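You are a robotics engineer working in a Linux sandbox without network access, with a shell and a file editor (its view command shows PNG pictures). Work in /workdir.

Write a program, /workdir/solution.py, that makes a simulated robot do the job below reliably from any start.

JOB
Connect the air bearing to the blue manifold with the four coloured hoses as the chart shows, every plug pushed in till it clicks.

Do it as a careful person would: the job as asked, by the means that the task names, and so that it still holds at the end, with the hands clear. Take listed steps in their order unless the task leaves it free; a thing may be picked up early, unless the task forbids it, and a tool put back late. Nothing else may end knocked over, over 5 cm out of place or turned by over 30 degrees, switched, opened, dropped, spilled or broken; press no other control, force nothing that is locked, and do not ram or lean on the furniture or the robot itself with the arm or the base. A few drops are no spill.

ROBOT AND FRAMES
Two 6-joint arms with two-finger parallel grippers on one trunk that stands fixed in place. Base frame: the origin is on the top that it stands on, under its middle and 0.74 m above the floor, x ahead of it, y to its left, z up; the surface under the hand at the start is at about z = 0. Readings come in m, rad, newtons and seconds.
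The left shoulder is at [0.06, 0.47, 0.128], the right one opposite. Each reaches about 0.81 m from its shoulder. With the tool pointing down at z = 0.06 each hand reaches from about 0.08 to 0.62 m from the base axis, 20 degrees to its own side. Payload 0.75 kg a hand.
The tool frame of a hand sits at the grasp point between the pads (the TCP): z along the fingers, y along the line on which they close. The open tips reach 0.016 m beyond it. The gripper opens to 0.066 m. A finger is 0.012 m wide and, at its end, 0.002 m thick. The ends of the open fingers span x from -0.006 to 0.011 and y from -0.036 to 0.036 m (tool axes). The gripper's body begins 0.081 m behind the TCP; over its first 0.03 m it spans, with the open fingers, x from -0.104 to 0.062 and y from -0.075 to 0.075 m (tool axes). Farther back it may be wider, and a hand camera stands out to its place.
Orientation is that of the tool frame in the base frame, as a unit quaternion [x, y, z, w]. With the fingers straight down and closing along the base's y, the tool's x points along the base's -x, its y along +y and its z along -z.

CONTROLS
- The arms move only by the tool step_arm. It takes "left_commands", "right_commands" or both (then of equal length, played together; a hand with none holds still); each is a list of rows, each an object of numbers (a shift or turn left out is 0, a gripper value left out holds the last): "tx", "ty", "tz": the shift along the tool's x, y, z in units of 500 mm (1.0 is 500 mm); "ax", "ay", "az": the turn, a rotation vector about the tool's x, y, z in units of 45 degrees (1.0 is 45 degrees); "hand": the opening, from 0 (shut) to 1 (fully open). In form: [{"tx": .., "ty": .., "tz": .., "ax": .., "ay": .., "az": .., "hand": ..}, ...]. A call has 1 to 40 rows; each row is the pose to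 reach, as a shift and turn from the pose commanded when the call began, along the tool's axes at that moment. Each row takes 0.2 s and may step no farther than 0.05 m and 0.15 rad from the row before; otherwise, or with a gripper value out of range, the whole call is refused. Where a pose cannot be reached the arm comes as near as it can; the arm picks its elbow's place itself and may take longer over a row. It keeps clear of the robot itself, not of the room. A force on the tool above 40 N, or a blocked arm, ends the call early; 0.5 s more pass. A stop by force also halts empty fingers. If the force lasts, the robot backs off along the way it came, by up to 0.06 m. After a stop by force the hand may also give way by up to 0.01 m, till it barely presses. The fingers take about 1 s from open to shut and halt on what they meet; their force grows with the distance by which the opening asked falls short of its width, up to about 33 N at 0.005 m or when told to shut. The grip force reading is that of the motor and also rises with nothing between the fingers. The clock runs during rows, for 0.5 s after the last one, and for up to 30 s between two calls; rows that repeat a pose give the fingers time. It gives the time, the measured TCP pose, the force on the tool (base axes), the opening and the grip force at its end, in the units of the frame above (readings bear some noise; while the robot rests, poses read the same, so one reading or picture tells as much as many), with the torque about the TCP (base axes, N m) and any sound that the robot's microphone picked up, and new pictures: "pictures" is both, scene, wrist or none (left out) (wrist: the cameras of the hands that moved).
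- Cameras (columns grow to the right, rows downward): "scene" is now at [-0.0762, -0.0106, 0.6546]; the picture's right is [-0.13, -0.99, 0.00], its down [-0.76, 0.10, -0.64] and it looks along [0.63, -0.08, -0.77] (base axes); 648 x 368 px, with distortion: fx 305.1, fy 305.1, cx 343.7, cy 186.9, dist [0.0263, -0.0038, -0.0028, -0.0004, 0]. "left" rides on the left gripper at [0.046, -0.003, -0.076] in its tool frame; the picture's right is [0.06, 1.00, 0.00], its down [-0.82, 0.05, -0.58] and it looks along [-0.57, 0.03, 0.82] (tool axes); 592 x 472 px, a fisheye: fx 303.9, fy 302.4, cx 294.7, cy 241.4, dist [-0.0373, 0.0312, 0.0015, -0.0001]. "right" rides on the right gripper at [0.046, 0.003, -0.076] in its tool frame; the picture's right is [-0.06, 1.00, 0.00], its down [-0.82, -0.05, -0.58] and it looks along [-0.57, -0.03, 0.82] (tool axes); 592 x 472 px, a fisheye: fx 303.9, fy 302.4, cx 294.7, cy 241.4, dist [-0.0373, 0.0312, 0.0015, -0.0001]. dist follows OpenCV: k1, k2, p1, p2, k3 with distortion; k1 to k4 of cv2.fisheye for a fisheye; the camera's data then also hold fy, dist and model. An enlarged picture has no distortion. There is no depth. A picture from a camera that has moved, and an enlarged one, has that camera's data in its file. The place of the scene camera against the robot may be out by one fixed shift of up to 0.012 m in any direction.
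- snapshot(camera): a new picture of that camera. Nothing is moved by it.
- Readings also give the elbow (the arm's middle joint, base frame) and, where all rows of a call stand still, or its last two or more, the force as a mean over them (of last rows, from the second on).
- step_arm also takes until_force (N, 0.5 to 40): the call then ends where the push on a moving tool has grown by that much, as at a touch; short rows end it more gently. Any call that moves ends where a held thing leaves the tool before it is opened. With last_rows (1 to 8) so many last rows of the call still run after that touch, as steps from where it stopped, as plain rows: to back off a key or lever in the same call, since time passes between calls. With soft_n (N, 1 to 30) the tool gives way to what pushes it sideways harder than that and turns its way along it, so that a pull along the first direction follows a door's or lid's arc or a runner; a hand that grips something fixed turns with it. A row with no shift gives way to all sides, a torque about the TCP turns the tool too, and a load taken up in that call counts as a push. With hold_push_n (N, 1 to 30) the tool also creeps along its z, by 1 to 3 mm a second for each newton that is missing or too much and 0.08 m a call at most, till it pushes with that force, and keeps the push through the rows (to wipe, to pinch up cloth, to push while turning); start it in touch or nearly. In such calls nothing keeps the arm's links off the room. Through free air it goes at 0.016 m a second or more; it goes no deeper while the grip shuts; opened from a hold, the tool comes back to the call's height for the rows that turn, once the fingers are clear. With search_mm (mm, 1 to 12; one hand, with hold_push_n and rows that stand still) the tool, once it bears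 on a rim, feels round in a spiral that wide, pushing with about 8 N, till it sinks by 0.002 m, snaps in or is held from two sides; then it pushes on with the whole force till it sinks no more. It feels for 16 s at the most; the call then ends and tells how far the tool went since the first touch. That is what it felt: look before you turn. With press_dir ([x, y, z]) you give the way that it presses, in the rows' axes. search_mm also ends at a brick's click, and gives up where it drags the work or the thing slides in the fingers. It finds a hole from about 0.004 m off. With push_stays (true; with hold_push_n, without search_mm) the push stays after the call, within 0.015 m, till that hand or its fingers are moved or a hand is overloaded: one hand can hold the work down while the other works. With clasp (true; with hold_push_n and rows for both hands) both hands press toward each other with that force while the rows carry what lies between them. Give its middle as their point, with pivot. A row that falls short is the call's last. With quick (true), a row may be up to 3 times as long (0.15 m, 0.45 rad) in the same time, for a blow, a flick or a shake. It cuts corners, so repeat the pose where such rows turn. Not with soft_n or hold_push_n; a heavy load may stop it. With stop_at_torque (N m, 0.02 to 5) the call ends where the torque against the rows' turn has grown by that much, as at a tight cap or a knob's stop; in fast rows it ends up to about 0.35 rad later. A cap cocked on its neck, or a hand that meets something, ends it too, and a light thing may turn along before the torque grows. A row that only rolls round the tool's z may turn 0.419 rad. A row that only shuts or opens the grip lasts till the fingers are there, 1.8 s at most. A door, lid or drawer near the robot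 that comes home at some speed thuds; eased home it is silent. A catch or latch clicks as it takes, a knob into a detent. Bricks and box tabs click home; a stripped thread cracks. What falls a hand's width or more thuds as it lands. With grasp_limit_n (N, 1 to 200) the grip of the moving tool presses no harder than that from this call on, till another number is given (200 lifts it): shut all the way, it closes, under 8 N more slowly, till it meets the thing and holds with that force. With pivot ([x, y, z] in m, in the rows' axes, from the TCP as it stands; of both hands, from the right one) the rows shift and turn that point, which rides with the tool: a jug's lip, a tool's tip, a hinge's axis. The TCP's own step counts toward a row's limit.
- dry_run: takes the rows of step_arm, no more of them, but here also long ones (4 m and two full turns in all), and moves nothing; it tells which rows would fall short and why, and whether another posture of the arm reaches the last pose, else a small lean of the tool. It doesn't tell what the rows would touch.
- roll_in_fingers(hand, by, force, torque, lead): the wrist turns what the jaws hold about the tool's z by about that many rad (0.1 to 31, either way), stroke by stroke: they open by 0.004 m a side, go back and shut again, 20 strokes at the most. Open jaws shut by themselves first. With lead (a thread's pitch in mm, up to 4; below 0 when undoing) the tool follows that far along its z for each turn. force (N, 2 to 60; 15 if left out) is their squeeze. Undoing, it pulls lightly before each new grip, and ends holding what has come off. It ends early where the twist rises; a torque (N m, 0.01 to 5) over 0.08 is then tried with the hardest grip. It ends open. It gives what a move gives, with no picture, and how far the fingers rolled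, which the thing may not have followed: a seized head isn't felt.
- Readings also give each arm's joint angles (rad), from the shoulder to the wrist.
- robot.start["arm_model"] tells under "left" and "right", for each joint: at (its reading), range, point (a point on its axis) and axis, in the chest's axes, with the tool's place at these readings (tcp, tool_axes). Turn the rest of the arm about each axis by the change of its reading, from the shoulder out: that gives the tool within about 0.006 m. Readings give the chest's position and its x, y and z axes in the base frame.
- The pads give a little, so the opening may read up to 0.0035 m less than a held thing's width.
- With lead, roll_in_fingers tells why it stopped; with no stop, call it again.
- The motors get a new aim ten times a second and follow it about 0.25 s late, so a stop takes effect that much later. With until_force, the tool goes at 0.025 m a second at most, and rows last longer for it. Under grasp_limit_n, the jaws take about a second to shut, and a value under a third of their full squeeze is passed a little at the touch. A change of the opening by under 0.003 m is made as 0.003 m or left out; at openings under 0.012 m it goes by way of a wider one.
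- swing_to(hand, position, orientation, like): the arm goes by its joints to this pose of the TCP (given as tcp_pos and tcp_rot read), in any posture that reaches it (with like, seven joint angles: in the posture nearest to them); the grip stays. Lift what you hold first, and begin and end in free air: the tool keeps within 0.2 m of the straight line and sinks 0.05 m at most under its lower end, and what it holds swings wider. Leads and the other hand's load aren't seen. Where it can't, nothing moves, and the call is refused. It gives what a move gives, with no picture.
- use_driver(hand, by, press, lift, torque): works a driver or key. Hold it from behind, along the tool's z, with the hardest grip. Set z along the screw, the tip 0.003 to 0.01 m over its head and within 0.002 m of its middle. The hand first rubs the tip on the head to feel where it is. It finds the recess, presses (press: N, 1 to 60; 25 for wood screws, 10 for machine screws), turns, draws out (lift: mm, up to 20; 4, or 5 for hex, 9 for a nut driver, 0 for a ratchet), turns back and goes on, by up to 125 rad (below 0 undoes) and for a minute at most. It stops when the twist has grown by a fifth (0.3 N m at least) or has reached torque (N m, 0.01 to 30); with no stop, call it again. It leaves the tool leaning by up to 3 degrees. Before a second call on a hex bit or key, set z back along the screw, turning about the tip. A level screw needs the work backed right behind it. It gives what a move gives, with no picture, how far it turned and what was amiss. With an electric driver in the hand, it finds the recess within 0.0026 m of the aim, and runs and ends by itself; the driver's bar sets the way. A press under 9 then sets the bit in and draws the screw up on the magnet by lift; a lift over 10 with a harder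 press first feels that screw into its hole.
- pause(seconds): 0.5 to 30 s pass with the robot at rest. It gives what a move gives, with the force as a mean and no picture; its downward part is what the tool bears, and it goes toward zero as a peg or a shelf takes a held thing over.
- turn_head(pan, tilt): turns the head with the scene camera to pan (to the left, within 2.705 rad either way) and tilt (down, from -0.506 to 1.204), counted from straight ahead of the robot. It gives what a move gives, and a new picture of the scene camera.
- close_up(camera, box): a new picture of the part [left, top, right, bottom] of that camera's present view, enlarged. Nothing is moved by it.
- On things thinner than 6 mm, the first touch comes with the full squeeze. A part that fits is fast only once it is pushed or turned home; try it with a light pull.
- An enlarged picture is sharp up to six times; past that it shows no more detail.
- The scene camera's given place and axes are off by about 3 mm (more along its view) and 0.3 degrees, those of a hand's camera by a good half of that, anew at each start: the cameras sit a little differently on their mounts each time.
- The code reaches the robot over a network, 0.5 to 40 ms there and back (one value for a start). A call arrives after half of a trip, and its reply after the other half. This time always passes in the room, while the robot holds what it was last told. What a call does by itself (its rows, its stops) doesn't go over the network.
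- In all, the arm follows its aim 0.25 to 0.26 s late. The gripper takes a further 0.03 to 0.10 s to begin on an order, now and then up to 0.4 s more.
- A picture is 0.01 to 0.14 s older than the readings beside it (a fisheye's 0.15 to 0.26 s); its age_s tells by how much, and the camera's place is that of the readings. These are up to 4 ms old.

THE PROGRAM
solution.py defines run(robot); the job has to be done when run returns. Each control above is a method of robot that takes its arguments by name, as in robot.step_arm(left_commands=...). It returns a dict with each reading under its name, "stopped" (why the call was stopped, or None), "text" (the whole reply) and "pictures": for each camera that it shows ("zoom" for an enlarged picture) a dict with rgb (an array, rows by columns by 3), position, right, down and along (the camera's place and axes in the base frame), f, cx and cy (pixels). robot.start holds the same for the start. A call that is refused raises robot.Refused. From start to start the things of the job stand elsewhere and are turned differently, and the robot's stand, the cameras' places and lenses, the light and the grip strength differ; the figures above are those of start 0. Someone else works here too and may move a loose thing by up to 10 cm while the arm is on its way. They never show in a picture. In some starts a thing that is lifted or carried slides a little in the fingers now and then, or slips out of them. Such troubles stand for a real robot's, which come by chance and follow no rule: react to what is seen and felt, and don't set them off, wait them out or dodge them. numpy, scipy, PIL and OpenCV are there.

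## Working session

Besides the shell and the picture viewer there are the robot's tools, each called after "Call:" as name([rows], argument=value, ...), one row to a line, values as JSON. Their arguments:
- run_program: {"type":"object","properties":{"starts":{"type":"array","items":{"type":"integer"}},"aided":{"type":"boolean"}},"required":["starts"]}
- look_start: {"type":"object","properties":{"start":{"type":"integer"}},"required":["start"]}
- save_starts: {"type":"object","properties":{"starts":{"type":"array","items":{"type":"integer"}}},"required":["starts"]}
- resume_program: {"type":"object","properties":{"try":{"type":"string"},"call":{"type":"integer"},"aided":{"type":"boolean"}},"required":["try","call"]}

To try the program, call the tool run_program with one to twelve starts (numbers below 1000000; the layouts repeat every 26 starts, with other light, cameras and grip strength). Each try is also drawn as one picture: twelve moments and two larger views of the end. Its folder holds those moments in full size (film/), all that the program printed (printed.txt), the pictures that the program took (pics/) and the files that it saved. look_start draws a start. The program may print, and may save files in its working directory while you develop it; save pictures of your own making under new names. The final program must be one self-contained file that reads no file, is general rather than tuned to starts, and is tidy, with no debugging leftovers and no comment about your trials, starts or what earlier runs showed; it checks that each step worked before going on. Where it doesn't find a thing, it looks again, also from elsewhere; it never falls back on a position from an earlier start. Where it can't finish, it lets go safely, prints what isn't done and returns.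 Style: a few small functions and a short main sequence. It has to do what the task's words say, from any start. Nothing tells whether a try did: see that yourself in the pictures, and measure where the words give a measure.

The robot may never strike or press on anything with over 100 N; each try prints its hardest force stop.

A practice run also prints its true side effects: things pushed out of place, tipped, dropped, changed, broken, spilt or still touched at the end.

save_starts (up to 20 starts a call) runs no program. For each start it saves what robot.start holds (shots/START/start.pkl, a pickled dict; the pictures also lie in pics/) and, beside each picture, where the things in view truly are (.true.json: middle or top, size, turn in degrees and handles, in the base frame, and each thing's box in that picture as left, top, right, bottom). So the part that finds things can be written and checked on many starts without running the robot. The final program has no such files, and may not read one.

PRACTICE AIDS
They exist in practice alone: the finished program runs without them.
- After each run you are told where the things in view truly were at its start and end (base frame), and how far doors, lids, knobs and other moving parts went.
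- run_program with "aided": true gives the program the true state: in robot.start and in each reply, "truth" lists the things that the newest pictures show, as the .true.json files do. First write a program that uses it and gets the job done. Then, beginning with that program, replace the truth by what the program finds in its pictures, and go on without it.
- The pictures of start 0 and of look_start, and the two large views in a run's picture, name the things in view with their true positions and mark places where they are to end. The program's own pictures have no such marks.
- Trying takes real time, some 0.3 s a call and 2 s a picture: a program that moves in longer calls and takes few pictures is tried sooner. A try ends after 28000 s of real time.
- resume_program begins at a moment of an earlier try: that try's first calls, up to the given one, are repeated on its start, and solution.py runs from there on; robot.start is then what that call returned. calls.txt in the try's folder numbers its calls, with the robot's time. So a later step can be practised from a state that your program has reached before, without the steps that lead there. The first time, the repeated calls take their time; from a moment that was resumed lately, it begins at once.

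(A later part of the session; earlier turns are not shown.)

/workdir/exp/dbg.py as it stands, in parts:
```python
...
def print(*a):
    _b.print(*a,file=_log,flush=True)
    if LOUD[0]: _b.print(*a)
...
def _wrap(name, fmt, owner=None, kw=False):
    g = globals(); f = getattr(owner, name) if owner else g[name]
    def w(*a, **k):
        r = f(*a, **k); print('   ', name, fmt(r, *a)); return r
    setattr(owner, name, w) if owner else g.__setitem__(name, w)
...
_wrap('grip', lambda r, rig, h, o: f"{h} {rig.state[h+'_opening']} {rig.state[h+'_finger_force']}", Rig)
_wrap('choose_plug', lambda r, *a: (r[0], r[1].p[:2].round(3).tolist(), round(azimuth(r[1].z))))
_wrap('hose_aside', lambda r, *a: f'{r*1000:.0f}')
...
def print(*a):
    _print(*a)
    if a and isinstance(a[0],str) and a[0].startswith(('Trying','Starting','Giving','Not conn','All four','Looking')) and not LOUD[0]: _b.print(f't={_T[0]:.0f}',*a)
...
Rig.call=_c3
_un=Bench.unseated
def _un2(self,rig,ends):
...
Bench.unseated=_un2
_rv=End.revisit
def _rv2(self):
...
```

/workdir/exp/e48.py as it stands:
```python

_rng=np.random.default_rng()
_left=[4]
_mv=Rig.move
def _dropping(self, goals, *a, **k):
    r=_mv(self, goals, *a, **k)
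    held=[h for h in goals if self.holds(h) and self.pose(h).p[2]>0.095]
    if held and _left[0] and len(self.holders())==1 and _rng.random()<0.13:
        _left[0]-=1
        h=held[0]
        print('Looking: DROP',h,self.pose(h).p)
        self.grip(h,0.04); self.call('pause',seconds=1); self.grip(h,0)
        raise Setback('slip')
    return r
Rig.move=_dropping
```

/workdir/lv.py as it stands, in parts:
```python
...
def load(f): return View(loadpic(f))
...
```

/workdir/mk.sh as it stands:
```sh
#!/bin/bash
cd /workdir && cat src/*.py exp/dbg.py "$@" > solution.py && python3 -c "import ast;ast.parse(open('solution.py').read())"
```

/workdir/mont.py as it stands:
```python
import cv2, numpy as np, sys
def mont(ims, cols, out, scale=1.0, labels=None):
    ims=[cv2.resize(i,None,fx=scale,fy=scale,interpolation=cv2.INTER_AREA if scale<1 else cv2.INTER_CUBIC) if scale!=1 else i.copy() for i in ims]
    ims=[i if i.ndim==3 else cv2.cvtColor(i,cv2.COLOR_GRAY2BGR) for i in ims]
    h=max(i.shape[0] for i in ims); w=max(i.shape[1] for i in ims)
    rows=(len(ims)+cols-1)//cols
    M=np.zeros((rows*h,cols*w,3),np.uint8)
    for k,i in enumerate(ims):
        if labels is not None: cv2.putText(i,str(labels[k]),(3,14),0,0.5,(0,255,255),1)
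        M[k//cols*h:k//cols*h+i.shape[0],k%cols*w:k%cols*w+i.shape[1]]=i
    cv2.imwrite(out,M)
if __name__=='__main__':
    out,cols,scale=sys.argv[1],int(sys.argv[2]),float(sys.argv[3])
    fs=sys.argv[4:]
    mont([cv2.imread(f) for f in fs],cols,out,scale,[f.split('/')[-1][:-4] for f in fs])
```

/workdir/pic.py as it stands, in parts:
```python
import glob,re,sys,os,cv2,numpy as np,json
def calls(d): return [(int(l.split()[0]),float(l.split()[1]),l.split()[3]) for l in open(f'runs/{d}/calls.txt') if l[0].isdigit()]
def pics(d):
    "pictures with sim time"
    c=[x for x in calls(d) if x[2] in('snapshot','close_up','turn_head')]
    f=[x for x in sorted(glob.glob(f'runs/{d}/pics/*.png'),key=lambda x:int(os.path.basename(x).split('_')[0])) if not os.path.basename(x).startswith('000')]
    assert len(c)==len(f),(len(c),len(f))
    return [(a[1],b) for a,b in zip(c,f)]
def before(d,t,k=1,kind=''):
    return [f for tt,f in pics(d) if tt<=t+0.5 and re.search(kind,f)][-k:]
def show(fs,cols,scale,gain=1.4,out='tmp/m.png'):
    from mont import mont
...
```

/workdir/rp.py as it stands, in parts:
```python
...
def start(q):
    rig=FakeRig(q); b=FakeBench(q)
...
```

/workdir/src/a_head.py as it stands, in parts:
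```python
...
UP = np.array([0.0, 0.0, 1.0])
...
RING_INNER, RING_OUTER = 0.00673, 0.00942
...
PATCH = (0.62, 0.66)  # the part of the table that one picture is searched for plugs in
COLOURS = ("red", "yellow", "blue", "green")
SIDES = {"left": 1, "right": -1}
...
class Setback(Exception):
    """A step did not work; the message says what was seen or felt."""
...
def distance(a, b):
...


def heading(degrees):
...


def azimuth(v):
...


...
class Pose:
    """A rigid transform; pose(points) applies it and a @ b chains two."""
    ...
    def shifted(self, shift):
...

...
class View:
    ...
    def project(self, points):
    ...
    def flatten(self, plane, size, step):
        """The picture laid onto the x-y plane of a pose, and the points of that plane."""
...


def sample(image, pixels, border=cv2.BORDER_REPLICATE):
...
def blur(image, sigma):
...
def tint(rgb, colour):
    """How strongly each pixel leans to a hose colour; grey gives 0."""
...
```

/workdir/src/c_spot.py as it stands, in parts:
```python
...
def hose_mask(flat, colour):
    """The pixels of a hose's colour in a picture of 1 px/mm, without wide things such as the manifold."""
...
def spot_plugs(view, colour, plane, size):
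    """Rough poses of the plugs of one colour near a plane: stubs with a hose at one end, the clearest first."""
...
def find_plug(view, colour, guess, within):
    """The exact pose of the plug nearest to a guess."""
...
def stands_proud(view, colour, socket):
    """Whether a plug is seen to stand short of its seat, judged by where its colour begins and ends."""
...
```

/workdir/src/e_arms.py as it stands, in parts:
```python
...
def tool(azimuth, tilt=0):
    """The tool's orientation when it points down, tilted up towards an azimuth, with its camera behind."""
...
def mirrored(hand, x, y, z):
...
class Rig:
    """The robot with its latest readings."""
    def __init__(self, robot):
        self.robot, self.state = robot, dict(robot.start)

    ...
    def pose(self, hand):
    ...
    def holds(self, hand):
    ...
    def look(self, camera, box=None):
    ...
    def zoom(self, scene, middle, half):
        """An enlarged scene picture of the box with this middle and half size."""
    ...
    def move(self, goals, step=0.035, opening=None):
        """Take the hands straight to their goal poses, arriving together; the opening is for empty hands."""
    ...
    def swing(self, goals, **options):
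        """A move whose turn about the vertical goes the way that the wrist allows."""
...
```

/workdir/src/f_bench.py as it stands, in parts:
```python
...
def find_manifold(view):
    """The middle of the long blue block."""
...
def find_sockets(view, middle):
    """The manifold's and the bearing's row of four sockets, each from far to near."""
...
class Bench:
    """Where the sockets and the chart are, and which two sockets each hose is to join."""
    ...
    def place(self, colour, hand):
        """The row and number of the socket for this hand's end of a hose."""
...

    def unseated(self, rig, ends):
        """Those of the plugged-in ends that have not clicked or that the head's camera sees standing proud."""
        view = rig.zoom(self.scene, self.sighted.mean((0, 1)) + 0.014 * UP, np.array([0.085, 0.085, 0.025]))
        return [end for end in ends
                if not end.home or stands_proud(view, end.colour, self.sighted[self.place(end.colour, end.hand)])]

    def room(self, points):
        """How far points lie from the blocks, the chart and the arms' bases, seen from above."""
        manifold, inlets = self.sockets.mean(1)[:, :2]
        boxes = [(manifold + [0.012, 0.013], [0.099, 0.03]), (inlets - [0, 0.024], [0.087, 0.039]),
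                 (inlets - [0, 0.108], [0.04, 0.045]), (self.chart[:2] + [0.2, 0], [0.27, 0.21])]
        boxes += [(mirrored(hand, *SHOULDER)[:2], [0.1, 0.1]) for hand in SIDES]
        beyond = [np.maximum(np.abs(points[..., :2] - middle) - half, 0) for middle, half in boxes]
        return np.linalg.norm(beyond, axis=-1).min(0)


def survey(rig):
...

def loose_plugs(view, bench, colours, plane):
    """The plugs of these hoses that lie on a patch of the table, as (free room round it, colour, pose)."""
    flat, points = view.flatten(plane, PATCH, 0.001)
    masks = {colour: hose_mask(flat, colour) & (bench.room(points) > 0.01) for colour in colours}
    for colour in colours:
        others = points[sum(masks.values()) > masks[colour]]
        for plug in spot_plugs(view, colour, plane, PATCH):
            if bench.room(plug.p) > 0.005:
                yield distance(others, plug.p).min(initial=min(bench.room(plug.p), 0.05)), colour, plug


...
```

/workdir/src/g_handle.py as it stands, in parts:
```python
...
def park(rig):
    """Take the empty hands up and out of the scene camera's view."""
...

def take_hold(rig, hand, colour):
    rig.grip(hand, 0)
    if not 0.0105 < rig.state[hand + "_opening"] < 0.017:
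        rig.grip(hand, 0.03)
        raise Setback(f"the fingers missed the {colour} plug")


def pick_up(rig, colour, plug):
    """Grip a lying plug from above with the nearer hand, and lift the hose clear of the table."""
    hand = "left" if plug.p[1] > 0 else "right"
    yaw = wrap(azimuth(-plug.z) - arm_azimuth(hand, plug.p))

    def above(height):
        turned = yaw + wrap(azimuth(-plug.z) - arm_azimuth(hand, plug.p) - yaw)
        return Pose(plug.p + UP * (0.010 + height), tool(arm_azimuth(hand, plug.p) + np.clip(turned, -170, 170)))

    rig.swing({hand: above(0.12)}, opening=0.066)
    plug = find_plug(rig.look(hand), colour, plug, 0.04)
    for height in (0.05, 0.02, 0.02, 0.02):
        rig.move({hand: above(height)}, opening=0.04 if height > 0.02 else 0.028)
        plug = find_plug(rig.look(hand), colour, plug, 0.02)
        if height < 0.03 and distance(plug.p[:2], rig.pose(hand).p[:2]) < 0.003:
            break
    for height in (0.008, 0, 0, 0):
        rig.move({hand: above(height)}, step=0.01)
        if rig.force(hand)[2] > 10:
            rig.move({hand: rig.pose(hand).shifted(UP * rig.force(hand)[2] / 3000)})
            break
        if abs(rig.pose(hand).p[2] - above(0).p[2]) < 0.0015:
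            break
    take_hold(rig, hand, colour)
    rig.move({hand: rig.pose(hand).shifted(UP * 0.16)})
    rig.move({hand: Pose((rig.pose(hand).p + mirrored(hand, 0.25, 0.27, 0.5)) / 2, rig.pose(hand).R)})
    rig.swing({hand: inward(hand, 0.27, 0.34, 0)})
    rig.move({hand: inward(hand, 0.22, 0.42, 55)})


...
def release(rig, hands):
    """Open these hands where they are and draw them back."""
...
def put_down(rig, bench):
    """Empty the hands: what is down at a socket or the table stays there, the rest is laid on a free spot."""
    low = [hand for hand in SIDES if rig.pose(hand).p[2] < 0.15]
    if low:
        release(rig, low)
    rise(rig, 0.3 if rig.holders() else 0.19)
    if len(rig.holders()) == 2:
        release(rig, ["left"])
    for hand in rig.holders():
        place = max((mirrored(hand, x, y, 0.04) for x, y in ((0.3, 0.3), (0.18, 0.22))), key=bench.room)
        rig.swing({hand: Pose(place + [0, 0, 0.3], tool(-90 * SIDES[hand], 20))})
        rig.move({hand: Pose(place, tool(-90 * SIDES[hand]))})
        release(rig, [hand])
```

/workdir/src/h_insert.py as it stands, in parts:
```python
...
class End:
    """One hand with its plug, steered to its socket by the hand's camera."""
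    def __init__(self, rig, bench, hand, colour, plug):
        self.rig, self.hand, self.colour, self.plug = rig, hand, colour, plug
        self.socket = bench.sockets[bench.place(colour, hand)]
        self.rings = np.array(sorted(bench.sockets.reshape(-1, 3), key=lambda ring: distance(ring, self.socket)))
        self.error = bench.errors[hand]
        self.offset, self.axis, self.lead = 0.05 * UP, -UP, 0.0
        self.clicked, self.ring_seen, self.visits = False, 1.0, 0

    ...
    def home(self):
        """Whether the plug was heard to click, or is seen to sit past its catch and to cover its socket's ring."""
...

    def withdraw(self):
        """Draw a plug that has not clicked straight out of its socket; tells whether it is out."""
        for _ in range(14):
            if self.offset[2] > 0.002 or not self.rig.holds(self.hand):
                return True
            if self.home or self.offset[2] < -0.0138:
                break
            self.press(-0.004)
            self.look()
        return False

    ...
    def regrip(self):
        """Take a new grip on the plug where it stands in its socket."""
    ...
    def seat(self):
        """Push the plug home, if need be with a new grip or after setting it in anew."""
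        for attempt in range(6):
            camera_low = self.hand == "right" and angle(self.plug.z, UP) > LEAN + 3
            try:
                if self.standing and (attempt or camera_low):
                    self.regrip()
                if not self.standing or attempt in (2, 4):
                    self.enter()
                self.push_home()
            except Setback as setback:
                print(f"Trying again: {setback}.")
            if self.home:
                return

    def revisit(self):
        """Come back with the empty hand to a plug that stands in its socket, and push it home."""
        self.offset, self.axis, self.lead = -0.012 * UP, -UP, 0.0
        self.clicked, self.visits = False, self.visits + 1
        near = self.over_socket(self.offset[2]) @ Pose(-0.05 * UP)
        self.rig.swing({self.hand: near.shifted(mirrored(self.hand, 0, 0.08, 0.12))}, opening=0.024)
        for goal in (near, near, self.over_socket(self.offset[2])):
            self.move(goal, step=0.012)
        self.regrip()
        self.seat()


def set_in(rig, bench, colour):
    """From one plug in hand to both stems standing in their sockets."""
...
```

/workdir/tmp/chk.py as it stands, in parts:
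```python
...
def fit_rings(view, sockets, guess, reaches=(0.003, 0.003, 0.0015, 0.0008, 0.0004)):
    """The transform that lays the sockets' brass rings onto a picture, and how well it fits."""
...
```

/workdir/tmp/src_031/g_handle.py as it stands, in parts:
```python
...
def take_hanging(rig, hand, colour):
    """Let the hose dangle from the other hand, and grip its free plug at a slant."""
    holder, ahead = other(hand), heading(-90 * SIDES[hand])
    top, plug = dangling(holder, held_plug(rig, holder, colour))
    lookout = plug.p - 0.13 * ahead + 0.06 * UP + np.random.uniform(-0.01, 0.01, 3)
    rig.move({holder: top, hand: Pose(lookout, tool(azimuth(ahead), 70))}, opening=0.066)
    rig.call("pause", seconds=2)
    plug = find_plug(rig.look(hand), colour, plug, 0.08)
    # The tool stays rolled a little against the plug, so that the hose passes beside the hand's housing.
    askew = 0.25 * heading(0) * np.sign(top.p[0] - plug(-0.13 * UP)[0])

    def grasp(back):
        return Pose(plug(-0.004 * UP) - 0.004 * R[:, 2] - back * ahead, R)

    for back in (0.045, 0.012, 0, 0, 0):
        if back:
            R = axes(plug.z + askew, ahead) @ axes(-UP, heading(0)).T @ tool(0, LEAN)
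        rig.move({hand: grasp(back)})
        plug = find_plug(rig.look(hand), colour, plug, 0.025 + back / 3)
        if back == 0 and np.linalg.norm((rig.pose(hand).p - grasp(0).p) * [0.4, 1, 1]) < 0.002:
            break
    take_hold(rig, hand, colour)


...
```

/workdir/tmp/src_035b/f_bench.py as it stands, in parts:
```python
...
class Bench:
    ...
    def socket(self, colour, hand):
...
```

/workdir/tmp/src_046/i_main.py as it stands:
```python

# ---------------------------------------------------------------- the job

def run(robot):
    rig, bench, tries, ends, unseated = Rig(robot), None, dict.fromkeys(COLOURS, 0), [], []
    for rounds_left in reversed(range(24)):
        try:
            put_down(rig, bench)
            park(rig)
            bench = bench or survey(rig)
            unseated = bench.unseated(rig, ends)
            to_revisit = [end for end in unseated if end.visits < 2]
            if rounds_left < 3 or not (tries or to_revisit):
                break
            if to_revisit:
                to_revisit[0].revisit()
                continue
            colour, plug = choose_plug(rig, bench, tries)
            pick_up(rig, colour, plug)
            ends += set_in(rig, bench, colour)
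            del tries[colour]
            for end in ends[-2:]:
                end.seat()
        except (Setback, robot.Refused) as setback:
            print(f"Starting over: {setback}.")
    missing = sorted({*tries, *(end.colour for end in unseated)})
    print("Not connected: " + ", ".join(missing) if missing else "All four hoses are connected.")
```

```bash
cd /workdir && grep -l "left the tool" runs/*/log.txt runs/*/printed.txt runs/*/calls.txt 2>/dev/null; echo; grep -n "pop" runs/*/log.txt | cut -c1-200; echo; sed -n 1183,1215p runs/048_start22/log.txt | cut -c1-170; grep -n "left the tool" -B9 runs/048_start25/log.txt | grep -v pic | cut -c1-170
```

```text
runs/031_start18/log.txt
runs/032_start12/log.txt
runs/032_start34/log.txt
runs/048_start19/log.txt
runs/048_start25/log.txt
runs/031_start18/printed.txt
runs/032_start12/printed.txt
runs/032_start34/printed.txt
runs/048_start19/printed.txt
runs/048_start25/printed.txt

runs/024_start4/log.txt:339:   >> step_arm ['heard: pop', 'stops so far: 1, the hardest at 40 N', 'stopped in row 4 (left hand): the force on the tool passed its limit at 40 N (the readings are from a
runs/035_start32/log.txt:304:   >> step_arm ['heard: pop']
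runs/035_start38/log.txt:502:   >> step_arm ['heard: pop']
runs/048_start19/log.txt:922:   >> step_arm ['heard: pop, thud', 'stopped in row 3 (right hand): the force on the tool passed its limit at 40 N (the readings are from after the stop); the commanded po
runs/048_start22/log.txt:1199:   >> step_arm ['heard: pop']

===== red
t=746.6 l [0.203 0.055 0.131] err [ 5.2  6.8 -7.2] 1.5° F [-3.4, 14.2, -2.8] op 0.0658 q [-0.01  1.38 -0.31]
pic 320 left
    find_plug [0.188 0.079 0.041] [0.109 0.993 0.046] moved [-10.  31.  33.]
t=747.9 l [0.186 0.075 0.099] err [-2.3 -4.6 -1.9] 0.6° F [3.4, -13.6, 1.6] op 0.0397 q [-0.    1.22 -0.43]
pic 321 left
    find_plug [0.192 0.083 0.044] [0.095 0.991 0.099] moved [4. 4. 3.]
t=749.0 l [0.187 0.082 0.078] err [-4.6 -1.6  4.1] 1.0° F [1.9, -8.6, 2.7] op 0.0275 q [-0.    1.13 -0.43]
pic 322 left
    find_plug [0.194 0.084 0.044] [0.079 0.989 0.128] moved [2. 0. 0.]
t=750.2 l [0.193 0.083 0.078] err [-1.4 -0.3  3.9] 0.8° F [0.1, -3.2, 5.9] op 0.0275 q [ 0.    1.12 -0.41]
pic 323 left
    find_plug [0.194 0.082 0.044] [0.083 0.988 0.131] moved [-0. -1.  0.]
t=751.5 l [0.194 0.081 0.062] err [ 0.3 -1.1 -0.2] 0.4° F [-1.3, -2.1, 7.2] op 0.0275 q [ 0.    1.1  -0.41]
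t=752.4 l [0.195 0.083 0.055] err [1.3 0.1 1.3] 0.2° F [-0.4, -2.1, 7.1] op 0.0275 q [ 0.    1.08 -0.43]
    grip left 0.0146 31.2
   >> step_arm ['heard: pop']
t=755.8 l [0.197 0.085 0.198] err [  1.2   1.1 -15.8] 2.6° F [-0.6, -0.6, -7.6] op 0.0146 q [-0.    1.57 -0.42]
   >> step_arm ['heard: thud']
t=757.7 l [0.225 0.181 0.354] err [1.5 3.3 4.7] 0.8° F [-0.5, 0.4, -8.2] op 0.0146 q [-0.    2.04 -0.6 ]
t=759.0 l [0.248 0.271 0.343] err [-1.8  0.9  2.5] 0.8° F [6.7, -7.7, 8.7] op 0.0146 q [ 0.    1.93 -0.76]
t=761.3 l [0.251 0.221 0.42 ] err [ 0.5  0.9 -0.2] 0.5° F [6.9, -3.4, 7.7] op 0.0146 q [ 0.84  1.47 -1.01]
pic 324 left
    held_plug left p [-2.3 -1.  13. ] z [ 0.987 -0.01  -0.161] lean 99 above -4.4 ok False
t=764.8 l [0.248 0.152 0.452] err [-2.4  1.7 -1.9] 0.4° F [-4.5, 5.0, -8.7] op 0.0146 q [ 0.75  1.32 -0.83]
t=764.8 r [ 0.26  -0.063  0.337] err [-0.1 -3.2 -7.2] 1.3° F [-3.8, -4.9, -2.2] op 0.0659 q [ 1.12  0.76 -1.3 ]
pic 325 right
    find_plug [0.275 0.06  0.251] [ 0.019  0.22  -0.975] moved [ 24. -20. -44.]
    hose_aside -22
t=770.1 r [0.272 0.011 0.261] err [-2.4  0.6  2.4] 0.4° F [-5.2, -9.8, -3.2] op 0.0659 q [ 1.02  0.68 -1.19]
pic 326 right
    find_plug [0.277 0.056 0.254] [ 0.009  0.226 -0.974] moved [ 2. -5.  4.]
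t=771.3 r [0.278 0.038 0.263] err [ 0.4 -0.5  0.6] 0.4° F [-7.4, -9.8, -4.2] op 0.0659 q [ 0.97  0.68 -1.12]
126-    find_plug [0.314 0.12  0.01 ] [ 0.007 -0.998  0.059] moved [-0.  0.  1.]
127-t=117.7 l [0.314 0.119 0.027] err [-0.1 -1.  -0.8] 0.4° F [-0.6, 0.0, 4.8] op 0.028 q [0.   1.03 2.52]
128-t=118.6 l [0.315 0.118 0.025] err [ 0.8 -1.6  4.4] 0.4° F [1.3, -3.2, 10.3] op 0.028 q [0.   1.02 2.52]
129-t=119.6 l [0.315 0.118 0.025] err [-0.1  0.  -3.4] 0.2° F [3.3, -4.5, 8.9] op 0.028 q [0.   1.02 2.52]
130-    grip left 0.014 33.7
131-t=122.2 l [0.309 0.12  0.169] err [ -1.    3.2 -15.8] 2.0° F [-0.5, -0.2, -6.2] op 0.0138 q [0.   1.5  2.52]
132-t=124.1 l [0.28  0.194 0.336] err [-0.  -0.5  1.5] 0.4° F [-0.7, -1.6, -6.3] op 0.0135 q [0.   1.98 2.48]
133-t=127.5 l [0.266 0.233 0.341] err [0.7 0.3 3.3] 0.6° F [6.3, -8.0, 7.7] op 0.0132 q [0.   1.94 0.87]
134:   >> step_arm ['heard: thud', 'stopped in row 3 (left hand): the held thing left the tool; the commanded pose is now the measured one']
135:Starting over: a move was stopped (stopped in row 3 (left hand): the held thing left the tool; the commanded pose is now the measured one).
--
888-t=583.5 r [ 0.193 -0.185  0.039] err [ 0.5 -0.2  0. ] 0.4° F [0.4, 0.8, 4.5] op 0.0275 q [-0.    0.91 -0.3 ]
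890-    find_plug [ 0.193 -0.185  0.009] [-0.128 -0.99  -0.058] moved [ 0. -0.  0.]
891-t=584.8 r [ 0.193 -0.184  0.027] err [-0.5  1.2  0. ] 0.6° F [-0.3, 1.5, 3.8] op 0.0275 q [ 0.    0.86 -0.32]
892-t=585.7 r [ 0.193 -0.185  0.019] err [-0.7 -0.2  0. ] 0.4° F [0.2, 1.2, 6.1] op 0.0275 q [ 0.    0.84 -0.32]
893-    grip right 0.0147 33.1
894-t=588.4 r [ 0.191 -0.184  0.167] err [  3.1   0.3 -11.4] 1.3° F [0.8, 1.3, -6.3] op 0.0145 q [ 0.    1.38 -0.3 ]
895-t=590.1 r [ 0.217 -0.232  0.338] err [-3.2 -4.6  4.4] 0.7° F [-4.2, -5.6, -12.5] op 0.0145 q [ 0.    1.94 -0.45]
896-t=591.2 r [ 0.254 -0.266  0.337] err [ 4.   3.9 -2.6] 0.7° F [7.9, 9.9, 2.9] op 0.0145 q [ 0.    1.94 -0.76]
897:   >> step_arm ['heard: thud, thud', 'stopped in row 9 (right hand): the held thing left the tool; the commanded pose is now the measured one']
898:Starting over: a move was stopped (stopped in row 9 (right hand): the held thing left the tool; the commanded pose is now the measured one).
```

```bash
cd /workdir && for d in 031_start18 032_start12 032_start34; do echo == $d; grep -n ">>.*left the tool" -B7 runs/$d/log.txt | grep -v pic | cut -c1-170; done; python3 - <<'E'
from pic import *
p=pics('048_start25')
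a=[f for t,f in p if 575<t<625]
print(a)
show(a[2:10],4,0.6)
E
```

```text
== 031_start18
683-    fit_plug [0.251 0.097 0.365] [-0.052  0.656 -0.753] q 0.78
684-    fit_plug [0.251 0.097 0.364] [-0.073  0.815 -0.574] q 0.40
685-    held_plug left p [8.5 1.5 5.1] z [ 0.779 -0.049  0.625] lean 51 above 10.9 ok True
687-    fit_plug [0.271 0.072 0.194] [-0.113  0.347 -0.931] q 0.64
688-    fit_plug [0.272 0.064 0.201] [-0.2   -0.433 -0.879] q 0.33
689-    held_plug right p [-1.3 -2.3 26.3] z [ 0.706 -0.185  0.684] lean 47 above -1.8 ok False
690:   >> step_arm ['stopped in row 8 (right hand): the held thing left the tool; the commanded pose is now the measured one']
== 032_start12
1008-   >> step_arm ['stopped in row 5 (right hand): the force on the tool passed its limit at 44 N (the readings are from after the stop); the commanded pose is now the 
1009-Trying again: a move was stopped (stopped in row 5 (right hand): the force on the tool passed its limit at 44 N (the readings are from after the stop); the commanded
1010-    grip left 0.0263 0.0
1011-t=410.3 l [0.332 0.066 0.088] err [ 0.8 -1.2 -5.8] 0.5° F [7.8, -7.9, -5.3] op 0.0263 q [ 0.86  0.64 -1.4 ]
1012-t=411.8 l [0.33  0.148 0.189] err [-2.4  2.   1.5] 0.4° F [3.3, -2.4, -5.3] op 0.0263 q [ 0.71  0.95 -1.28]
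1013-t=414.4 l [0.33  0.148 0.297] err [-0.4  0.5 -2.8] 0.3° F [-0.1, -0.7, -5.6] op 0.0263 q [ 0.59  1.23 -1.04]
1014-t=414.4 r [ 0.288 -0.082  0.284] err [  0.4   0.2 -16.2] 2.6° F [2.3, 2.8, -10.1] op 0.0144 q [ 1.53  0.94 -1.81]
1015:   >> step_arm ['heard: thud', 'stopped in row 8 (right hand): the held thing left the tool; the commanded pose is now the measured one']
== 032_start34
1079-   >> step_arm ['stopped in row 3 (right hand): the force on the tool passed its limit at 49 N (the readings are from after the stop); the commanded pose is now the 
1080-Trying again: a move was stopped (stopped in row 3 (right hand): the force on the tool passed its limit at 49 N (the readings are from after the stop); the commanded
1081-    grip left 0.0256 0.1
1082-t=458.2 l [0.205 0.069 0.095] err [ 1.  -1.8 -2.9] 0.1° F [6.1, -10.0, -4.3] op 0.0256 q [ 1.14  0.52 -1.61]
1083-t=459.7 l [0.203 0.151 0.193] err [-2.3  1.7 -1.8] 0.5° F [1.0, -3.1, -5.7] op 0.0256 q [ 0.8   0.85 -1.28]
1084-t=462.1 l [0.204 0.151 0.298] err [ 1.   0.7 -2.3] 0.2° F [-0.9, -0.6, -7.6] op 0.0256 q [ 0.64  1.13 -1.  ]
1085-t=462.1 r [ 0.243 -0.087  0.278] err [ -4.6   2.  -22.4] 2.9° F [2.9, 5.6, -15.0] op 0.0146 q [ 1.73  0.91 -1.96]
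1086:   >> step_arm ['heard: thud, thud', 'stopped in row 7 (right hand): the held thing left the tool; the commanded pose is now the measured one']
['runs/048_start25/pics/604_zoom.png', 'runs/048_start25/pics/605_zoom.png', 'runs/048_start25/pics/606_zoom.png', 'runs/048_start25/pics/608_right.png', 'runs/048_start25/pics/610_right.png', 'runs/048_start25/pics/612_right.png', 'runs/048_start25/pics/622_zoom.png', 'runs/048_start25/pics/623_zoom.png', 'runs/048_start25/pics/624_zoom.png', 'runs/048_start25/pics/626_right.png', 'runs/048_start25/pics/632_zoom.png', 'runs/048_start25/pics/633_zoom.png', 'runs/048_start25/pics/634_zoom.png', 'runs/048_start25/pics/637_right.png', 'runs/048_start25/pics/643_zoom.png', 'runs/048_start25/pics/644_zoom.png', 'runs/048_start25/pics/645_zoom.png', 'runs/048_start25/pics/647_right.png']
```

View /workdir/tmp/m.png

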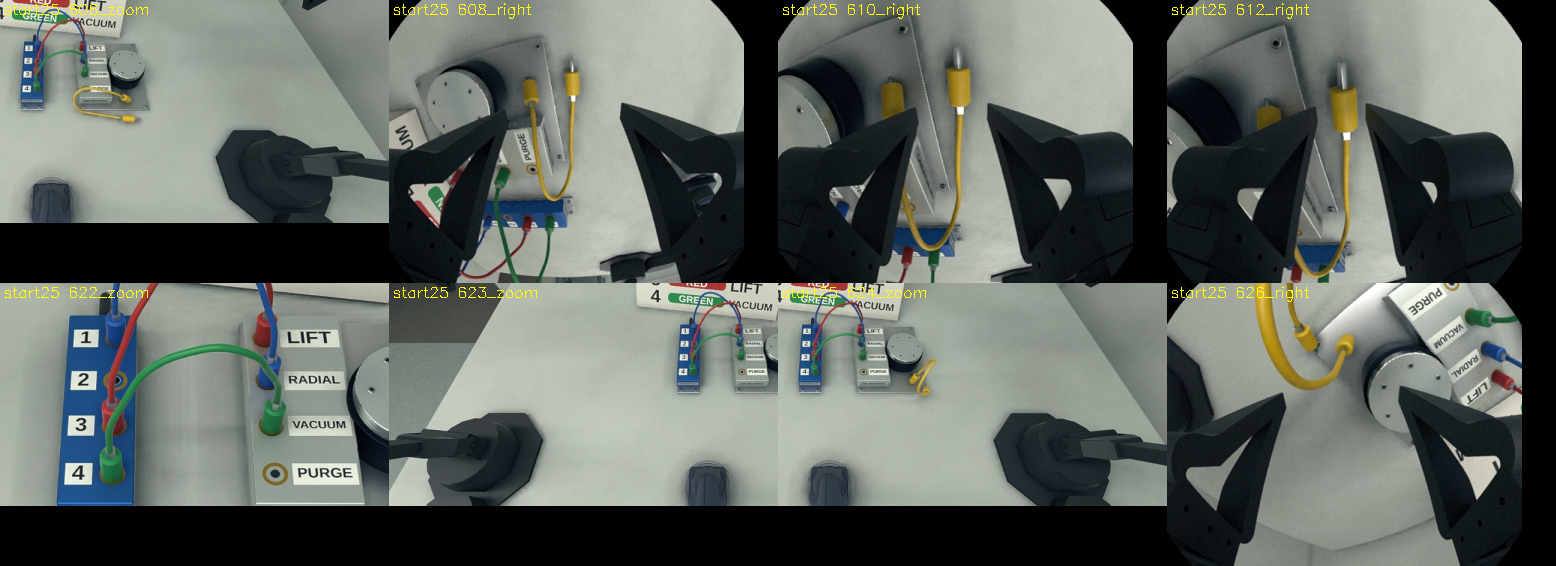

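```bash
cd /workdir && cat t38.py | head -50; cat lv.py | head -30; nproc
```

```text
from lv import *
import pickle,functools
D=pickle.load(open('tmp/depths.pkl','rb'))
ld=functools.lru_cache(4)(load)
def scores(view,colour,socket):
    tinted, front = tint(blur(view.rgb, 0.8), colour), azimuth(view.pose.p - socket)
    depths = np.arange(0.006, 0.0185, 0.0005)
    def band(radius, height):
        arc = [radius * heading(front + a) + UP * (height + h) for a in range(-50, 51, 10) for h in (-0.001, 0, 0.001)]
        return np.maximum(sample(tinted, view.project(socket + UP * (TIP - depths)[:, None, None] + arc)), 0)
    full = np.percentile(band(0.008, 0), 80) + 5
    gap, foot, shoulder, nut = (np.minimum(band(radius, height) / full, 1).mean(1) for radius, height in ((0.008, -0.015), (0.008, -0.011), (0.0045, 0.012), (0.004, 0.016)))
    return depths,foot-gap+shoulder-nut,np.minimum(band(0.008,0)/full,1).mean(),full
R=[]
for d,f,c,s,m,t in D:
    dep,sc,body,full=scores(ld(f),c,s); R.append((d,f,c,t,dep[sc.argmax()]*1000,sc.max(),sc[dep<0.0133].max()-sc[dep>0.0143].max(),body,full))
S=[r for r in R if r[3]>=15]; P=[r for r in R if r[3]<15]
print('seated margins',np.sort([r[6] for r in S])[-25:].round(2)); print('proud margins',np.sort([r[6] for r in P])[:25].round(2))
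print('seated max score',np.sort([r[5] for r in S])[:60:3].round(2)); print('seated body',np.sort([r[7] for r in S])[:60:3].round(2))
import json, glob, sys, time
for f in sorted(glob.glob('/workdir/src/*.py')): exec(open(f).read())
from mont import mont
np.set_printoptions(precision=4, suppress=True, linewidth=200)
def loadpic(f):
    p=json.load(open(f.replace('.png','.json')))
    p={k:(np.array(v) if isinstance(v,list) else v) for k,v in p.items()}
    p['rgb']=cv2.imread(f)[:,:,::-1].copy(); return p
def load(f): return View(loadpic(f))
def bgr(v,gain=1.0): return np.clip(v.rgb[:,:,::-1]*gain,0,255).astype(np.uint8).copy()
def dots(im,uv,col=(0,255,0)):
    for u in np.asarray(uv).reshape(-1,2):
        if np.isfinite(u).all() and abs(u).max()<5000: cv2.circle(im,tuple(int(round(k*16)) for k in u),12,col,-1,cv2.LINE_AA,4)
def drawplug(im,v,pose,col=(0,255,0)):
    for pr in (BODY,STEM): dots(im,v.project(pose(silhouette(v,pose,pr,50)[0])),col)
def drawrings(im,v,T,S,col=(255,0,255)):
    for r in (RING_INNER,RING_OUTER): dots(im,v.project(T(S[:,None]+circle(r,20))),col)
2
```

```bash
cd /workdir && cat > t39.py <<'E'
from lv import *
from pic import pics
import re,pickle
def ring_score(view, plane, size):
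    step = 0.0007
    flat, points = view.flatten(plane, size, step)
    flat = blur(flat, 0.8)
    brass = np.clip(tint(flat, "yellow") / (flat.mean(2) + 15) - 0.05, 0, 0.3)
    y, x = np.mgrid[-22:23, -22:23] * step
    r, sector = np.hypot(x, y), (np.arctan2(y, x) * 3 / np.pi + 3).astype(int) % 6
    def mean(region): return cv2.filter2D(brass, -1, (region / region.sum()).astype(np.float32))
    arcs = np.sort([mean((r > RING_INNER) & (r < RING_OUTER) & (sector == k)) for k in range(6)], axis=0)
    score = arcs[:4].mean(0) - mean(r < 0.004) - mean((r > 0.012) & (r < 0.015))
    return score, points
plan={'red': (2, 0), 'yellow': (1, 3), 'blue': (0, 1), 'green': (3, 2)}
R=[]
for d in sorted(glob.glob('runs/04[5678]_start*')):
    d=d[5:]
    try: P=pics(d)
    except Exception as e: print(d,e); continue
    L=open(f'runs/{d}/log.txt').read().split('\n')
    scene=load(P[0][1]); middle=find_manifold(scene)-0.085*heading(90)
    S=find_sockets(load(P[1][1]),middle)
    done=set(); cur=None
    for i,l in enumerate(L):
        if l.startswith('====='): cur=l.split()[1]
        if l.strip().startswith('press'): done.add(cur)
        if l.startswith('pic'): k=int(l.split()[1])
        if l.strip().startswith('unseated'):
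            v=load(P[k][1]); sc,pt=ring_score(v,Pose(S.mean((0,1))),(0.2,0.2))
            for c,ix in plan.items():
                for row in (0,1):
                    s=S[row,ix[row]]
                    body=tint(blur(v.rgb,0.8),c); 
                    px=v.project(np.array([[s+UP*h+0.008*heading(azimuth(v.pose.p-s)+a) for a in range(-40,41,10)] for h in np.arange(0.004,0.022,0.002)]))
                    rel=sample(body,px)/(sample(blur(v.rgb,0.8),px).max(2)+10)
                    R.append((d,P[k][1],c,row,c in done,sc[distance(pt,s)<0.002].max(),np.median(rel)))
pickle.dump(R,open('tmp/empty.pkl','wb'))
for c in COLOURS:
    for occ in (True,False):
        a=np.array([r[5:] for r in R if r[2]==c and r[4]==occ])
        print(c,occ,len(a),np.percentile(a[:,0],[0,1,5,50,95,99,100]).round(3),np.percentile(a[:,1],[0,1,5,50,95,99,100]).round(2))
for r in sorted([r for r in R if r[4]],key=lambda r:-r[5])[:12]: print(r[1:])
E
python3 t39.py
```

```text
red True 542 [-0.151 -0.051 -0.034  0.059  0.097  0.109  0.127] [-0.68 -0.59 -0.12  0.6   0.63  0.64  0.64]
red False 214 [0.006 0.071 0.071 0.245 0.299 0.3   0.3  ] [-0.63 -0.61 -0.41 -0.3  -0.03 -0.01  0.56]
yellow True 428 [-0.249 -0.197 -0.177 -0.079  0.046  0.052  0.15 ] [-0.08 -0.07 -0.01  0.71  0.76  0.76  0.77]
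yellow False 328 [-0.037 -0.035  0.122  0.259  0.3    0.3    0.3  ] [-0.42 -0.4  -0.38 -0.03 -0.01  0.64  0.64]
blue True 370 [-0.253 -0.226 -0.179 -0.014  0.04   0.062  0.147] [-0.64 -0.62 -0.42  0.36  0.47  0.48  0.48]
blue False 386 [-0.156 -0.072 -0.009  0.247  0.299  0.3    0.3  ] [-0.64 -0.6  -0.52  0.01  0.21  0.22  0.22]
green True 230 [-0.185 -0.175 -0.123  0.051  0.1    0.104  0.209] [-0.05 -0.03  0.09  0.33  0.35  0.36  0.36]
green False 526 [-0.032 -0.029  0.023  0.25   0.298  0.299  0.3  ] [-0.33 -0.26 -0.24 -0.19 -0.03 -0.03 -0.03]
('runs/048_start19/pics/775_zoom.png', 'green', 1, True, np.float32(0.20867214), np.float32(-0.037281696))
('runs/048_start22/pics/917_zoom.png', 'yellow', 0, True, np.float32(0.14976701), np.float32(-0.042990502))
('runs/045_start1012/pics/601_zoom.png', 'blue', 1, True, np.float32(0.1474092), np.float32(0.27468678))
('runs/045_start1012/pics/582_zoom.png', 'blue', 1, True, np.float32(0.13724357), np.float32(0.36874545))
('runs/045_start1012/pics/554_zoom.png', 'blue', 1, True, np.float32(0.13718778), np.float32(0.3700091))
('runs/045_start1042/pics/226_zoom.png', 'red', 1, True, np.float32(0.12676409), np.float32(0.62453157))
('runs/045_start1042/pics/181_zoom.png', 'red', 1, True, np.float32(0.12589401), np.float32(0.62433475))
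('runs/045_start1016/pics/164_zoom.png', 'red', 1, True, np.float32(0.12167531), np.float32(0.6125322))
('runs/045_start1057/pics/152_zoom.png', 'red', 1, True, np.float32(0.117793456), np.float32(0.5742786))
('runs/045_start1022/pics/916_zoom.png', 'green', 1, True, np.float32(0.11585529), np.float32(0.24869403))
('runs/045_start1022/pics/158_zoom.png', 'red', 1, True, np.float32(0.11211625), np.float32(0.59734046))
('runs/045_start1012/pics/788_zoom.png', 'red', 1, True, np.float32(0.10897056), np.float32(0.5929498))
```

```bash
cd /workdir && sed -e 's/v=load(P\[k\]\[1\]); sc,pt=ring_score.*/v=load(P[k][1])/' -e 's/sc\[distance(pt,s)<0.002\].max()/fit_rings(v,s[None],Pose(),[0.0008,0.0005])[1]/' -e 's/empty.pkl/empty2.pkl/' t39.py > t40.py && python3 t40.py
```

```text
red True 542 [0.053 0.08  0.15  0.281 0.383 0.454 0.551] [-0.68 -0.59 -0.12  0.6   0.63  0.64  0.64]
red False 214 [0.106 0.439 0.476 0.797 0.984 1.    1.   ] [-0.63 -0.61 -0.41 -0.3  -0.03 -0.01  0.56]
yellow True 428 [0.078 0.094 0.141 0.284 0.364 0.435 0.71 ] [-0.08 -0.07 -0.01  0.71  0.76  0.76  0.77]
yellow False 328 [0.299 0.418 0.53  0.828 0.984 1.    1.   ] [-0.42 -0.4  -0.38 -0.03 -0.01  0.64  0.64]
blue True 370 [0.064 0.099 0.13  0.239 0.376 0.444 0.469] [-0.64 -0.62 -0.42  0.36  0.47  0.48  0.48]
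blue False 386 [0.324 0.373 0.471 0.797 0.969 0.984 1.   ] [-0.64 -0.6  -0.52  0.01  0.21  0.22  0.22]
green True 230 [0.146 0.172 0.191 0.281 0.44  0.538 0.875] [-0.05 -0.03  0.09  0.33  0.35  0.36  0.36]
green False 526 [0.514 0.594 0.626 0.797 0.984 1.    1.   ] [-0.33 -0.26 -0.24 -0.19 -0.03 -0.03 -0.03]
('runs/048_start19/pics/775_zoom.png', 'green', 1, True, 0.875, np.float32(-0.037281696))
('runs/048_start22/pics/917_zoom.png', 'yellow', 0, True, 0.709784746170044, np.float32(-0.042990502))
('runs/045_start1014/pics/719_zoom.png', 'green', 0, True, 0.5625, np.float32(0.3071582))
('runs/045_start1042/pics/181_zoom.png', 'red', 1, True, 0.5505456924438477, np.float32(0.62433475))
('runs/045_start1057/pics/152_zoom.png', 'red', 1, True, 0.5497857332229614, np.float32(0.5742786))
('runs/045_start1057/pics/822_zoom.png', 'green', 0, True, 0.546875, np.float32(0.26093802))
('runs/045_start1057/pics/751_zoom.png', 'green', 0, True, 0.515625, np.float32(0.2676925))
('runs/045_start1057/pics/847_zoom.png', 'green', 0, True, 0.515625, np.float32(0.27429557))
('runs/045_start1057/pics/892_zoom.png', 'green', 0, True, 0.515625, np.float32(0.27151293))
('runs/045_start1057/pics/919_zoom.png', 'green', 0, True, 0.515625, np.float32(0.27914754))
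('runs/045_start1042/pics/181_zoom.png', 'red', 0, True, 0.484375, np.float32(0.6125613))
('runs/045_start1057/pics/792_zoom.png', 'green', 0, True, 0.484375, np.float32(0.27131644))
```

```bash
cd /workdir && cp -r src tmp/src_048 && python3 - <<'E'
def sub(p,a,b):
    s=open(p).read(); assert s.count(a)==1,(p,a,s.count(a)); open(p,'w').write(s.replace(a,b))
def cut(p,a,b,new):
    s=open(p).read(); i=s.index(a); j=s.index(b,i) if b else len(s); open(p,'w').write(s[:i]+new+s[j:])

open('src/c_spot.py','a').write('''

def stands_empty(view, socket):
    """Whether a socket's ring is seen all round, with no plug in the way."""
    return fit_rings(view, socket[None], Pose(), [0.0008, 0.0005])[1] > 0.63
''')
cut('src/f_bench.py','    def unseated(','    def room(','''    def look(self, rig):
        """An enlarged scene picture of all sockets."""
        return rig.zoom(self.scene, self.sighted.mean((0, 1)) + 0.014 * UP, np.array([0.085, 0.085, 0.025]))

''')
cut('src/f_bench.py','def loose_plugs(',None,'''def loose_plugs(bench, colour, views, clearance=0.005):
    """The plugs of a hose that (view, plane) pairs show clear of the blocks, the one with most free room first."""
    found = []
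    for view, plane in views:
        flat, points = view.flatten(plane, PATCH, 0.001)
        others = sum(hose_mask(flat, another) for another in COLOURS if another != colour) > 0
        others = points[others & (bench.room(points) > 0.01)]
        found += [(distance(others, plug.p).min(initial=min(bench.room(plug.p), 0.05)), plug)
                  for plug in spot_plugs(view, colour, plane, PATCH) if bench.room(plug.p) >= clearance]
    return [plug for _, plug in sorted(found, key=lambda entry: -entry[0])]


def search(rig, bench, colour):
    """Look for a hose's plugs on the table, then on top of the blocks, then with the hands' cameras."""
    halves = {hand: Pose([0.29, 0.27 * side - 0.03, 0.008]) for hand, side in SIDES.items()}
    tops = Pose(bench.sockets.mean((0, 1)) + 0.008 * UP)

    def from_head(*planes):
        return [(rig.zoom(bench.scene, plane.p, np.r_[PATCH, 0] / 2), plane) for plane in planes]

    plugs = loose_plugs(bench, colour, from_head(*halves.values())) or loose_plugs(bench, colour, from_head(tops), 0)
    if not plugs:
        rig.swing({hand: Pose(mirrored(hand, 0.25, 0.25, 0.3), tool(-30 * side, -15)) for hand, side in SIDES.items()})
        plugs = loose_plugs(bench, colour, [(rig.look(hand), plane) for hand, plane in halves.items()])
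        park(rig)
    if not plugs:
        raise Setback(f"the {colour} hose is not in view")
    return plugs
''')
sub('src/g_handle.py','''    """Grip a lying plug from above with the nearer hand, and lift the hose clear of the table."""''','''    """Grip a lying plug from above with the nearer hand, and lift it."""''')
sub('src/g_handle.py','find_plug(rig.look(hand), colour, plug, 0.04)','find_plug(rig.look(hand), colour, plug, 0.08)')
sub('src/g_handle.py','''    take_hold(rig, hand, colour)
    rig.move({hand: rig.pose(hand).shifted(UP * 0.16)})
''','''    take_hold(rig, hand, colour)
    lift(rig, hand)


def lift(rig, hand):
    """Take the gripped hose up till it hangs clear of everything."""
    rig.move({hand: rig.pose(hand).shifted(UP * 0.16)})
''')
sub('src/g_handle.py','''    """Empty the hands: what is down at a socket or the table stays there, the rest is laid on a free spot."""
    low = [hand for hand in SIDES if rig.pose(hand).p[2] < 0.15]
    if low:
        release(rig, low)
''','''    """Empty the hands: what is snagged, or down at a socket or the table, stays; the rest is laid on a free spot."""
    at_once = [hand for hand in SIDES if rig.pose(hand).p[2] < 0.15 or (rig.holds(hand) and rig.state["stopped"])]
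    if at_once:
        release(rig, at_once)
''')
sub('src/e_arms.py','self.robot, self.state = robot, dict(robot.start)','self.robot, self.state = robot, {"stopped": None, **robot.start}')
sub('src/h_insert.py','''    def withdraw(self):
        """Draw a plug that has not clicked straight out of its socket; tells whether it is out."""
        for _ in range(14):
            if self.offset[2] > 0.002 or not self.rig.holds(self.hand):
                return True
            if self.home or self.offset[2] < -0.0138:
                break
''','''    def withdraw(self, even_if_caught=False):
        """Draw the plug straight out of its socket unless its catch has taken; tells whether it is out."""
        for _ in range(20 if even_if_caught else 14):
            if self.offset[2] > 0.002 or not self.rig.holds(self.hand):
                return True
            if (self.home or self.offset[2] < -0.0138) and not even_if_caught:
                break
''')
sub('src/h_insert.py','''        """Come back with the empty hand to a plug that stands in its socket, and push it home."""''','''        """Come back with the empty hand to the plug that stands in its socket, and grip it."""''')
sub('src/h_insert.py','''        self.regrip()
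        self.seat()
''','''        self.regrip()
''')
sub('src/h_insert.py','''        self.socket = bench.sockets[bench.place(colour, hand)]
''','''        self.socket, self.sighted = (sockets[bench.place(colour, hand)] for sockets in (bench.sockets, bench.sighted))
''')
open('src/i_main.py','w').write('''

# ---------------------------------------------------------------- the job

class Hose:
    """One hose, with those of its ends that are in their sockets."""

    def __init__(self, colour):
        self.colour, self.ends, self.proud, self.tries = colour, [], [], 0

    @property
    def connected(self):
        return len(self.ends) == 2 and not self.proud and all(end.home for end in self.ends)

    def inspect(self, view):
        """Check in the scene picture that the plugs are still there and right down."""
        self.ends = [end for end in self.ends if not stands_empty(view, end.sighted)]
        self.proud = [end for end in self.ends
                      if not end.home or (end.visits < 2 and stands_proud(view, self.colour, end.sighted))]

    def connect(self, rig, bench):
        """Take the hose from where it lies, or from the only socket that it is in, and plug in both ends."""
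        if self.ends:
            self.ends[0].revisit()
            if not self.ends[0].withdraw(even_if_caught=True):
                raise Setback(f"the {self.colour} plug does not come out")
            lift(rig, self.ends.pop().hand)
        else:
            plugs = search(rig, bench, self.colour)
            pick_up(rig, self.colour, plugs[(self.tries - 1) % len(plugs)])
        self.ends = set_in(rig, bench, self.colour)
        for end in self.ends:
            end.seat()

    def work(self, rig, bench):
        self.tries += 1
        if len(self.ends) == 2:
            self.proud[0].revisit()
            self.proud[0].seat()
        else:
            self.connect(rig, bench)


def run(robot):
    rig, bench, hoses = Rig(robot), None, [Hose(colour) for colour in COLOURS]
    for _ in range(40):
        try:
            put_down(rig, bench)
            park(rig)
            bench = bench or survey(rig)
            view = bench.look(rig)
            for hose in hoses:
                hose.inspect(view)
            waiting = [hose for hose in hoses if not hose.connected and hose.tries < 8]
            if not waiting:
                break
            min(waiting, key=lambda hose: hose.tries // 4).work(rig, bench)
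        except (Setback, robot.Refused) as setback:
            print(f"Starting over: {setback}.")
    missing = [hose.colour for hose in hoses if not hose.connected]
    print("Not connected: " + ", ".join(missing) if missing else "All four hoses are connected.")
''')
sub('exp/dbg.py',"_wrap('choose_plug', lambda r, *a: (r[0], r[1].p[:2].round(3).tolist(), round(azimuth(r[1].z))))","_wrap('search', lambda r, *a: [(p.p.round(3).tolist(), round(azimuth(p.z))) for p in r])")
cut('exp/dbg.py','_un=Bench.unseated','_rv=End.revisit','''_un=Hose.inspect
def _un2(self,view):
    n=len(self.ends); _un(self,view)
    if n!=len(self.ends): print('Looking: EMPTY socket',self.colour,[e.hand for e in self.ends])
    if self.colour=='green' or self.proud: print('    unseated',[(e.colour,e.hand,e.home) for e in self.proud])
Hose.inspect=_un2
''')
E
awk 'length>120{print FILENAME":"FNR": "length": "$0}' src/*.py; ./mk.sh exp/e48.py; python3 - <<'E'
import pickle,glob
s=pickle.load(open(glob.glob('/workdir/shots/*/start.pkl')[0],'rb')); print(list(s))
E
```

```text
['stopped', 'text', 'time_s', 'left_tcp_pos', 'left_tcp_rot', 'left_ft_force', 'left_moment', 'left_opening', 'left_finger_force', 'left_joint angles', 'left_elbow', 'right_tcp_pos', 'right_tcp_rot', 'right_ft_force', 'right_moment', 'right_opening', 'right_finger_force', 'right_joint angles', 'right_elbow', 'chest position', 'chest axes', 'head pan, tilt', 'pictures', 'arm_model']
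```

```bash
cd /workdir && sed -i 's/robot, {"stopped": None, \*\*robot.start}/robot, dict(robot.start)/' src/e_arms.py && cat > exp/e49.py <<'E'

_which=[COLOURS[np.random.default_rng().integers(4)]]
_con=Hose.connect
def _con2(self,rig,bench):
    _con(self,rig,bench)
    if _which and self.colour==_which[0]:
        _which.pop()
        e=self.ends[np.random.default_rng().integers(2)]
        e.look(); ok=e.withdraw(even_if_caught=True)
        print('Looking: PULLED',self.colour,e.hand,ok)
        rig.move({e.hand: rig.pose(e.hand).shifted(mirrored(e.hand,-0.01,0.04,0.02))})
Hose.connect=_con2
E
sed 's/_left=\[4\]/_left=[2]/; s/<0.13/<0.1/' exp/e48.py > exp/e48b.py; ./mk.sh exp/e48b.py exp/e49.py; python3 - <<'E'
from lv import *
from pic import pics
import re
# offline check of the search on the pictures of the failed tries
class B(Bench):
    def __init__(s,d):
        P=pics(d); s.scene=load(P[0][1]); s.sighted=s.sockets=find_sockets(load(P[1][1]),find_manifold(s.scene)-0.085*heading(90))
        m=re.search(r'survey .*?\} \[(.*?)\]',open(f'runs/{d}/log.txt').read()); s.chart=np.array(m[1].split(),float)
for d,c,t in (('048_start22','red',736),('048_start15','red',690),('048_start25','yellow',720),('048_start22','red',48)):
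    b=B(d); P=[f for tt,f in pics(d) if 'zoom' in f and tt<t][-2:]
    halves = [Pose([0.29, 0.27 * side - 0.03, 0.008]) for side in (1,-1)]
    print(d,P,[p.p for p in loose_plugs(b,c,list(zip(map(load,P),halves)))],[p.p for p in loose_plugs(b,c,[(load(P[0]),Pose(b.sockets.mean((0,1))+0.008*UP))],0)])
E
```

```text
048_start22 ['runs/048_start22/pics/758_zoom.png', 'runs/048_start22/pics/761_zoom.png'] [] []
048_start15 ['runs/048_start15/pics/712_zoom.png', 'runs/048_start15/pics/713_zoom.png'] [array([ 0.34 , -0.17 ,  0.008])] [array([ 0.2482, -0.149 ,  0.0445]), array([ 0.3142, -0.161 ,  0.0445])]
048_start25 ['runs/048_start25/pics/737_zoom.png', 'runs/048_start25/pics/738_zoom.png'] [array([ 0.214, -0.238,  0.008]), array([ 0.254, -0.216,  0.008])] []
048_start22 ['runs/048_start22/pics/042_zoom.png', 'runs/048_start22/pics/043_zoom.png'] [] [array([0.2013, 0.1261, 0.0445]), array([0.2493, 0.1241, 0.0445])]
```

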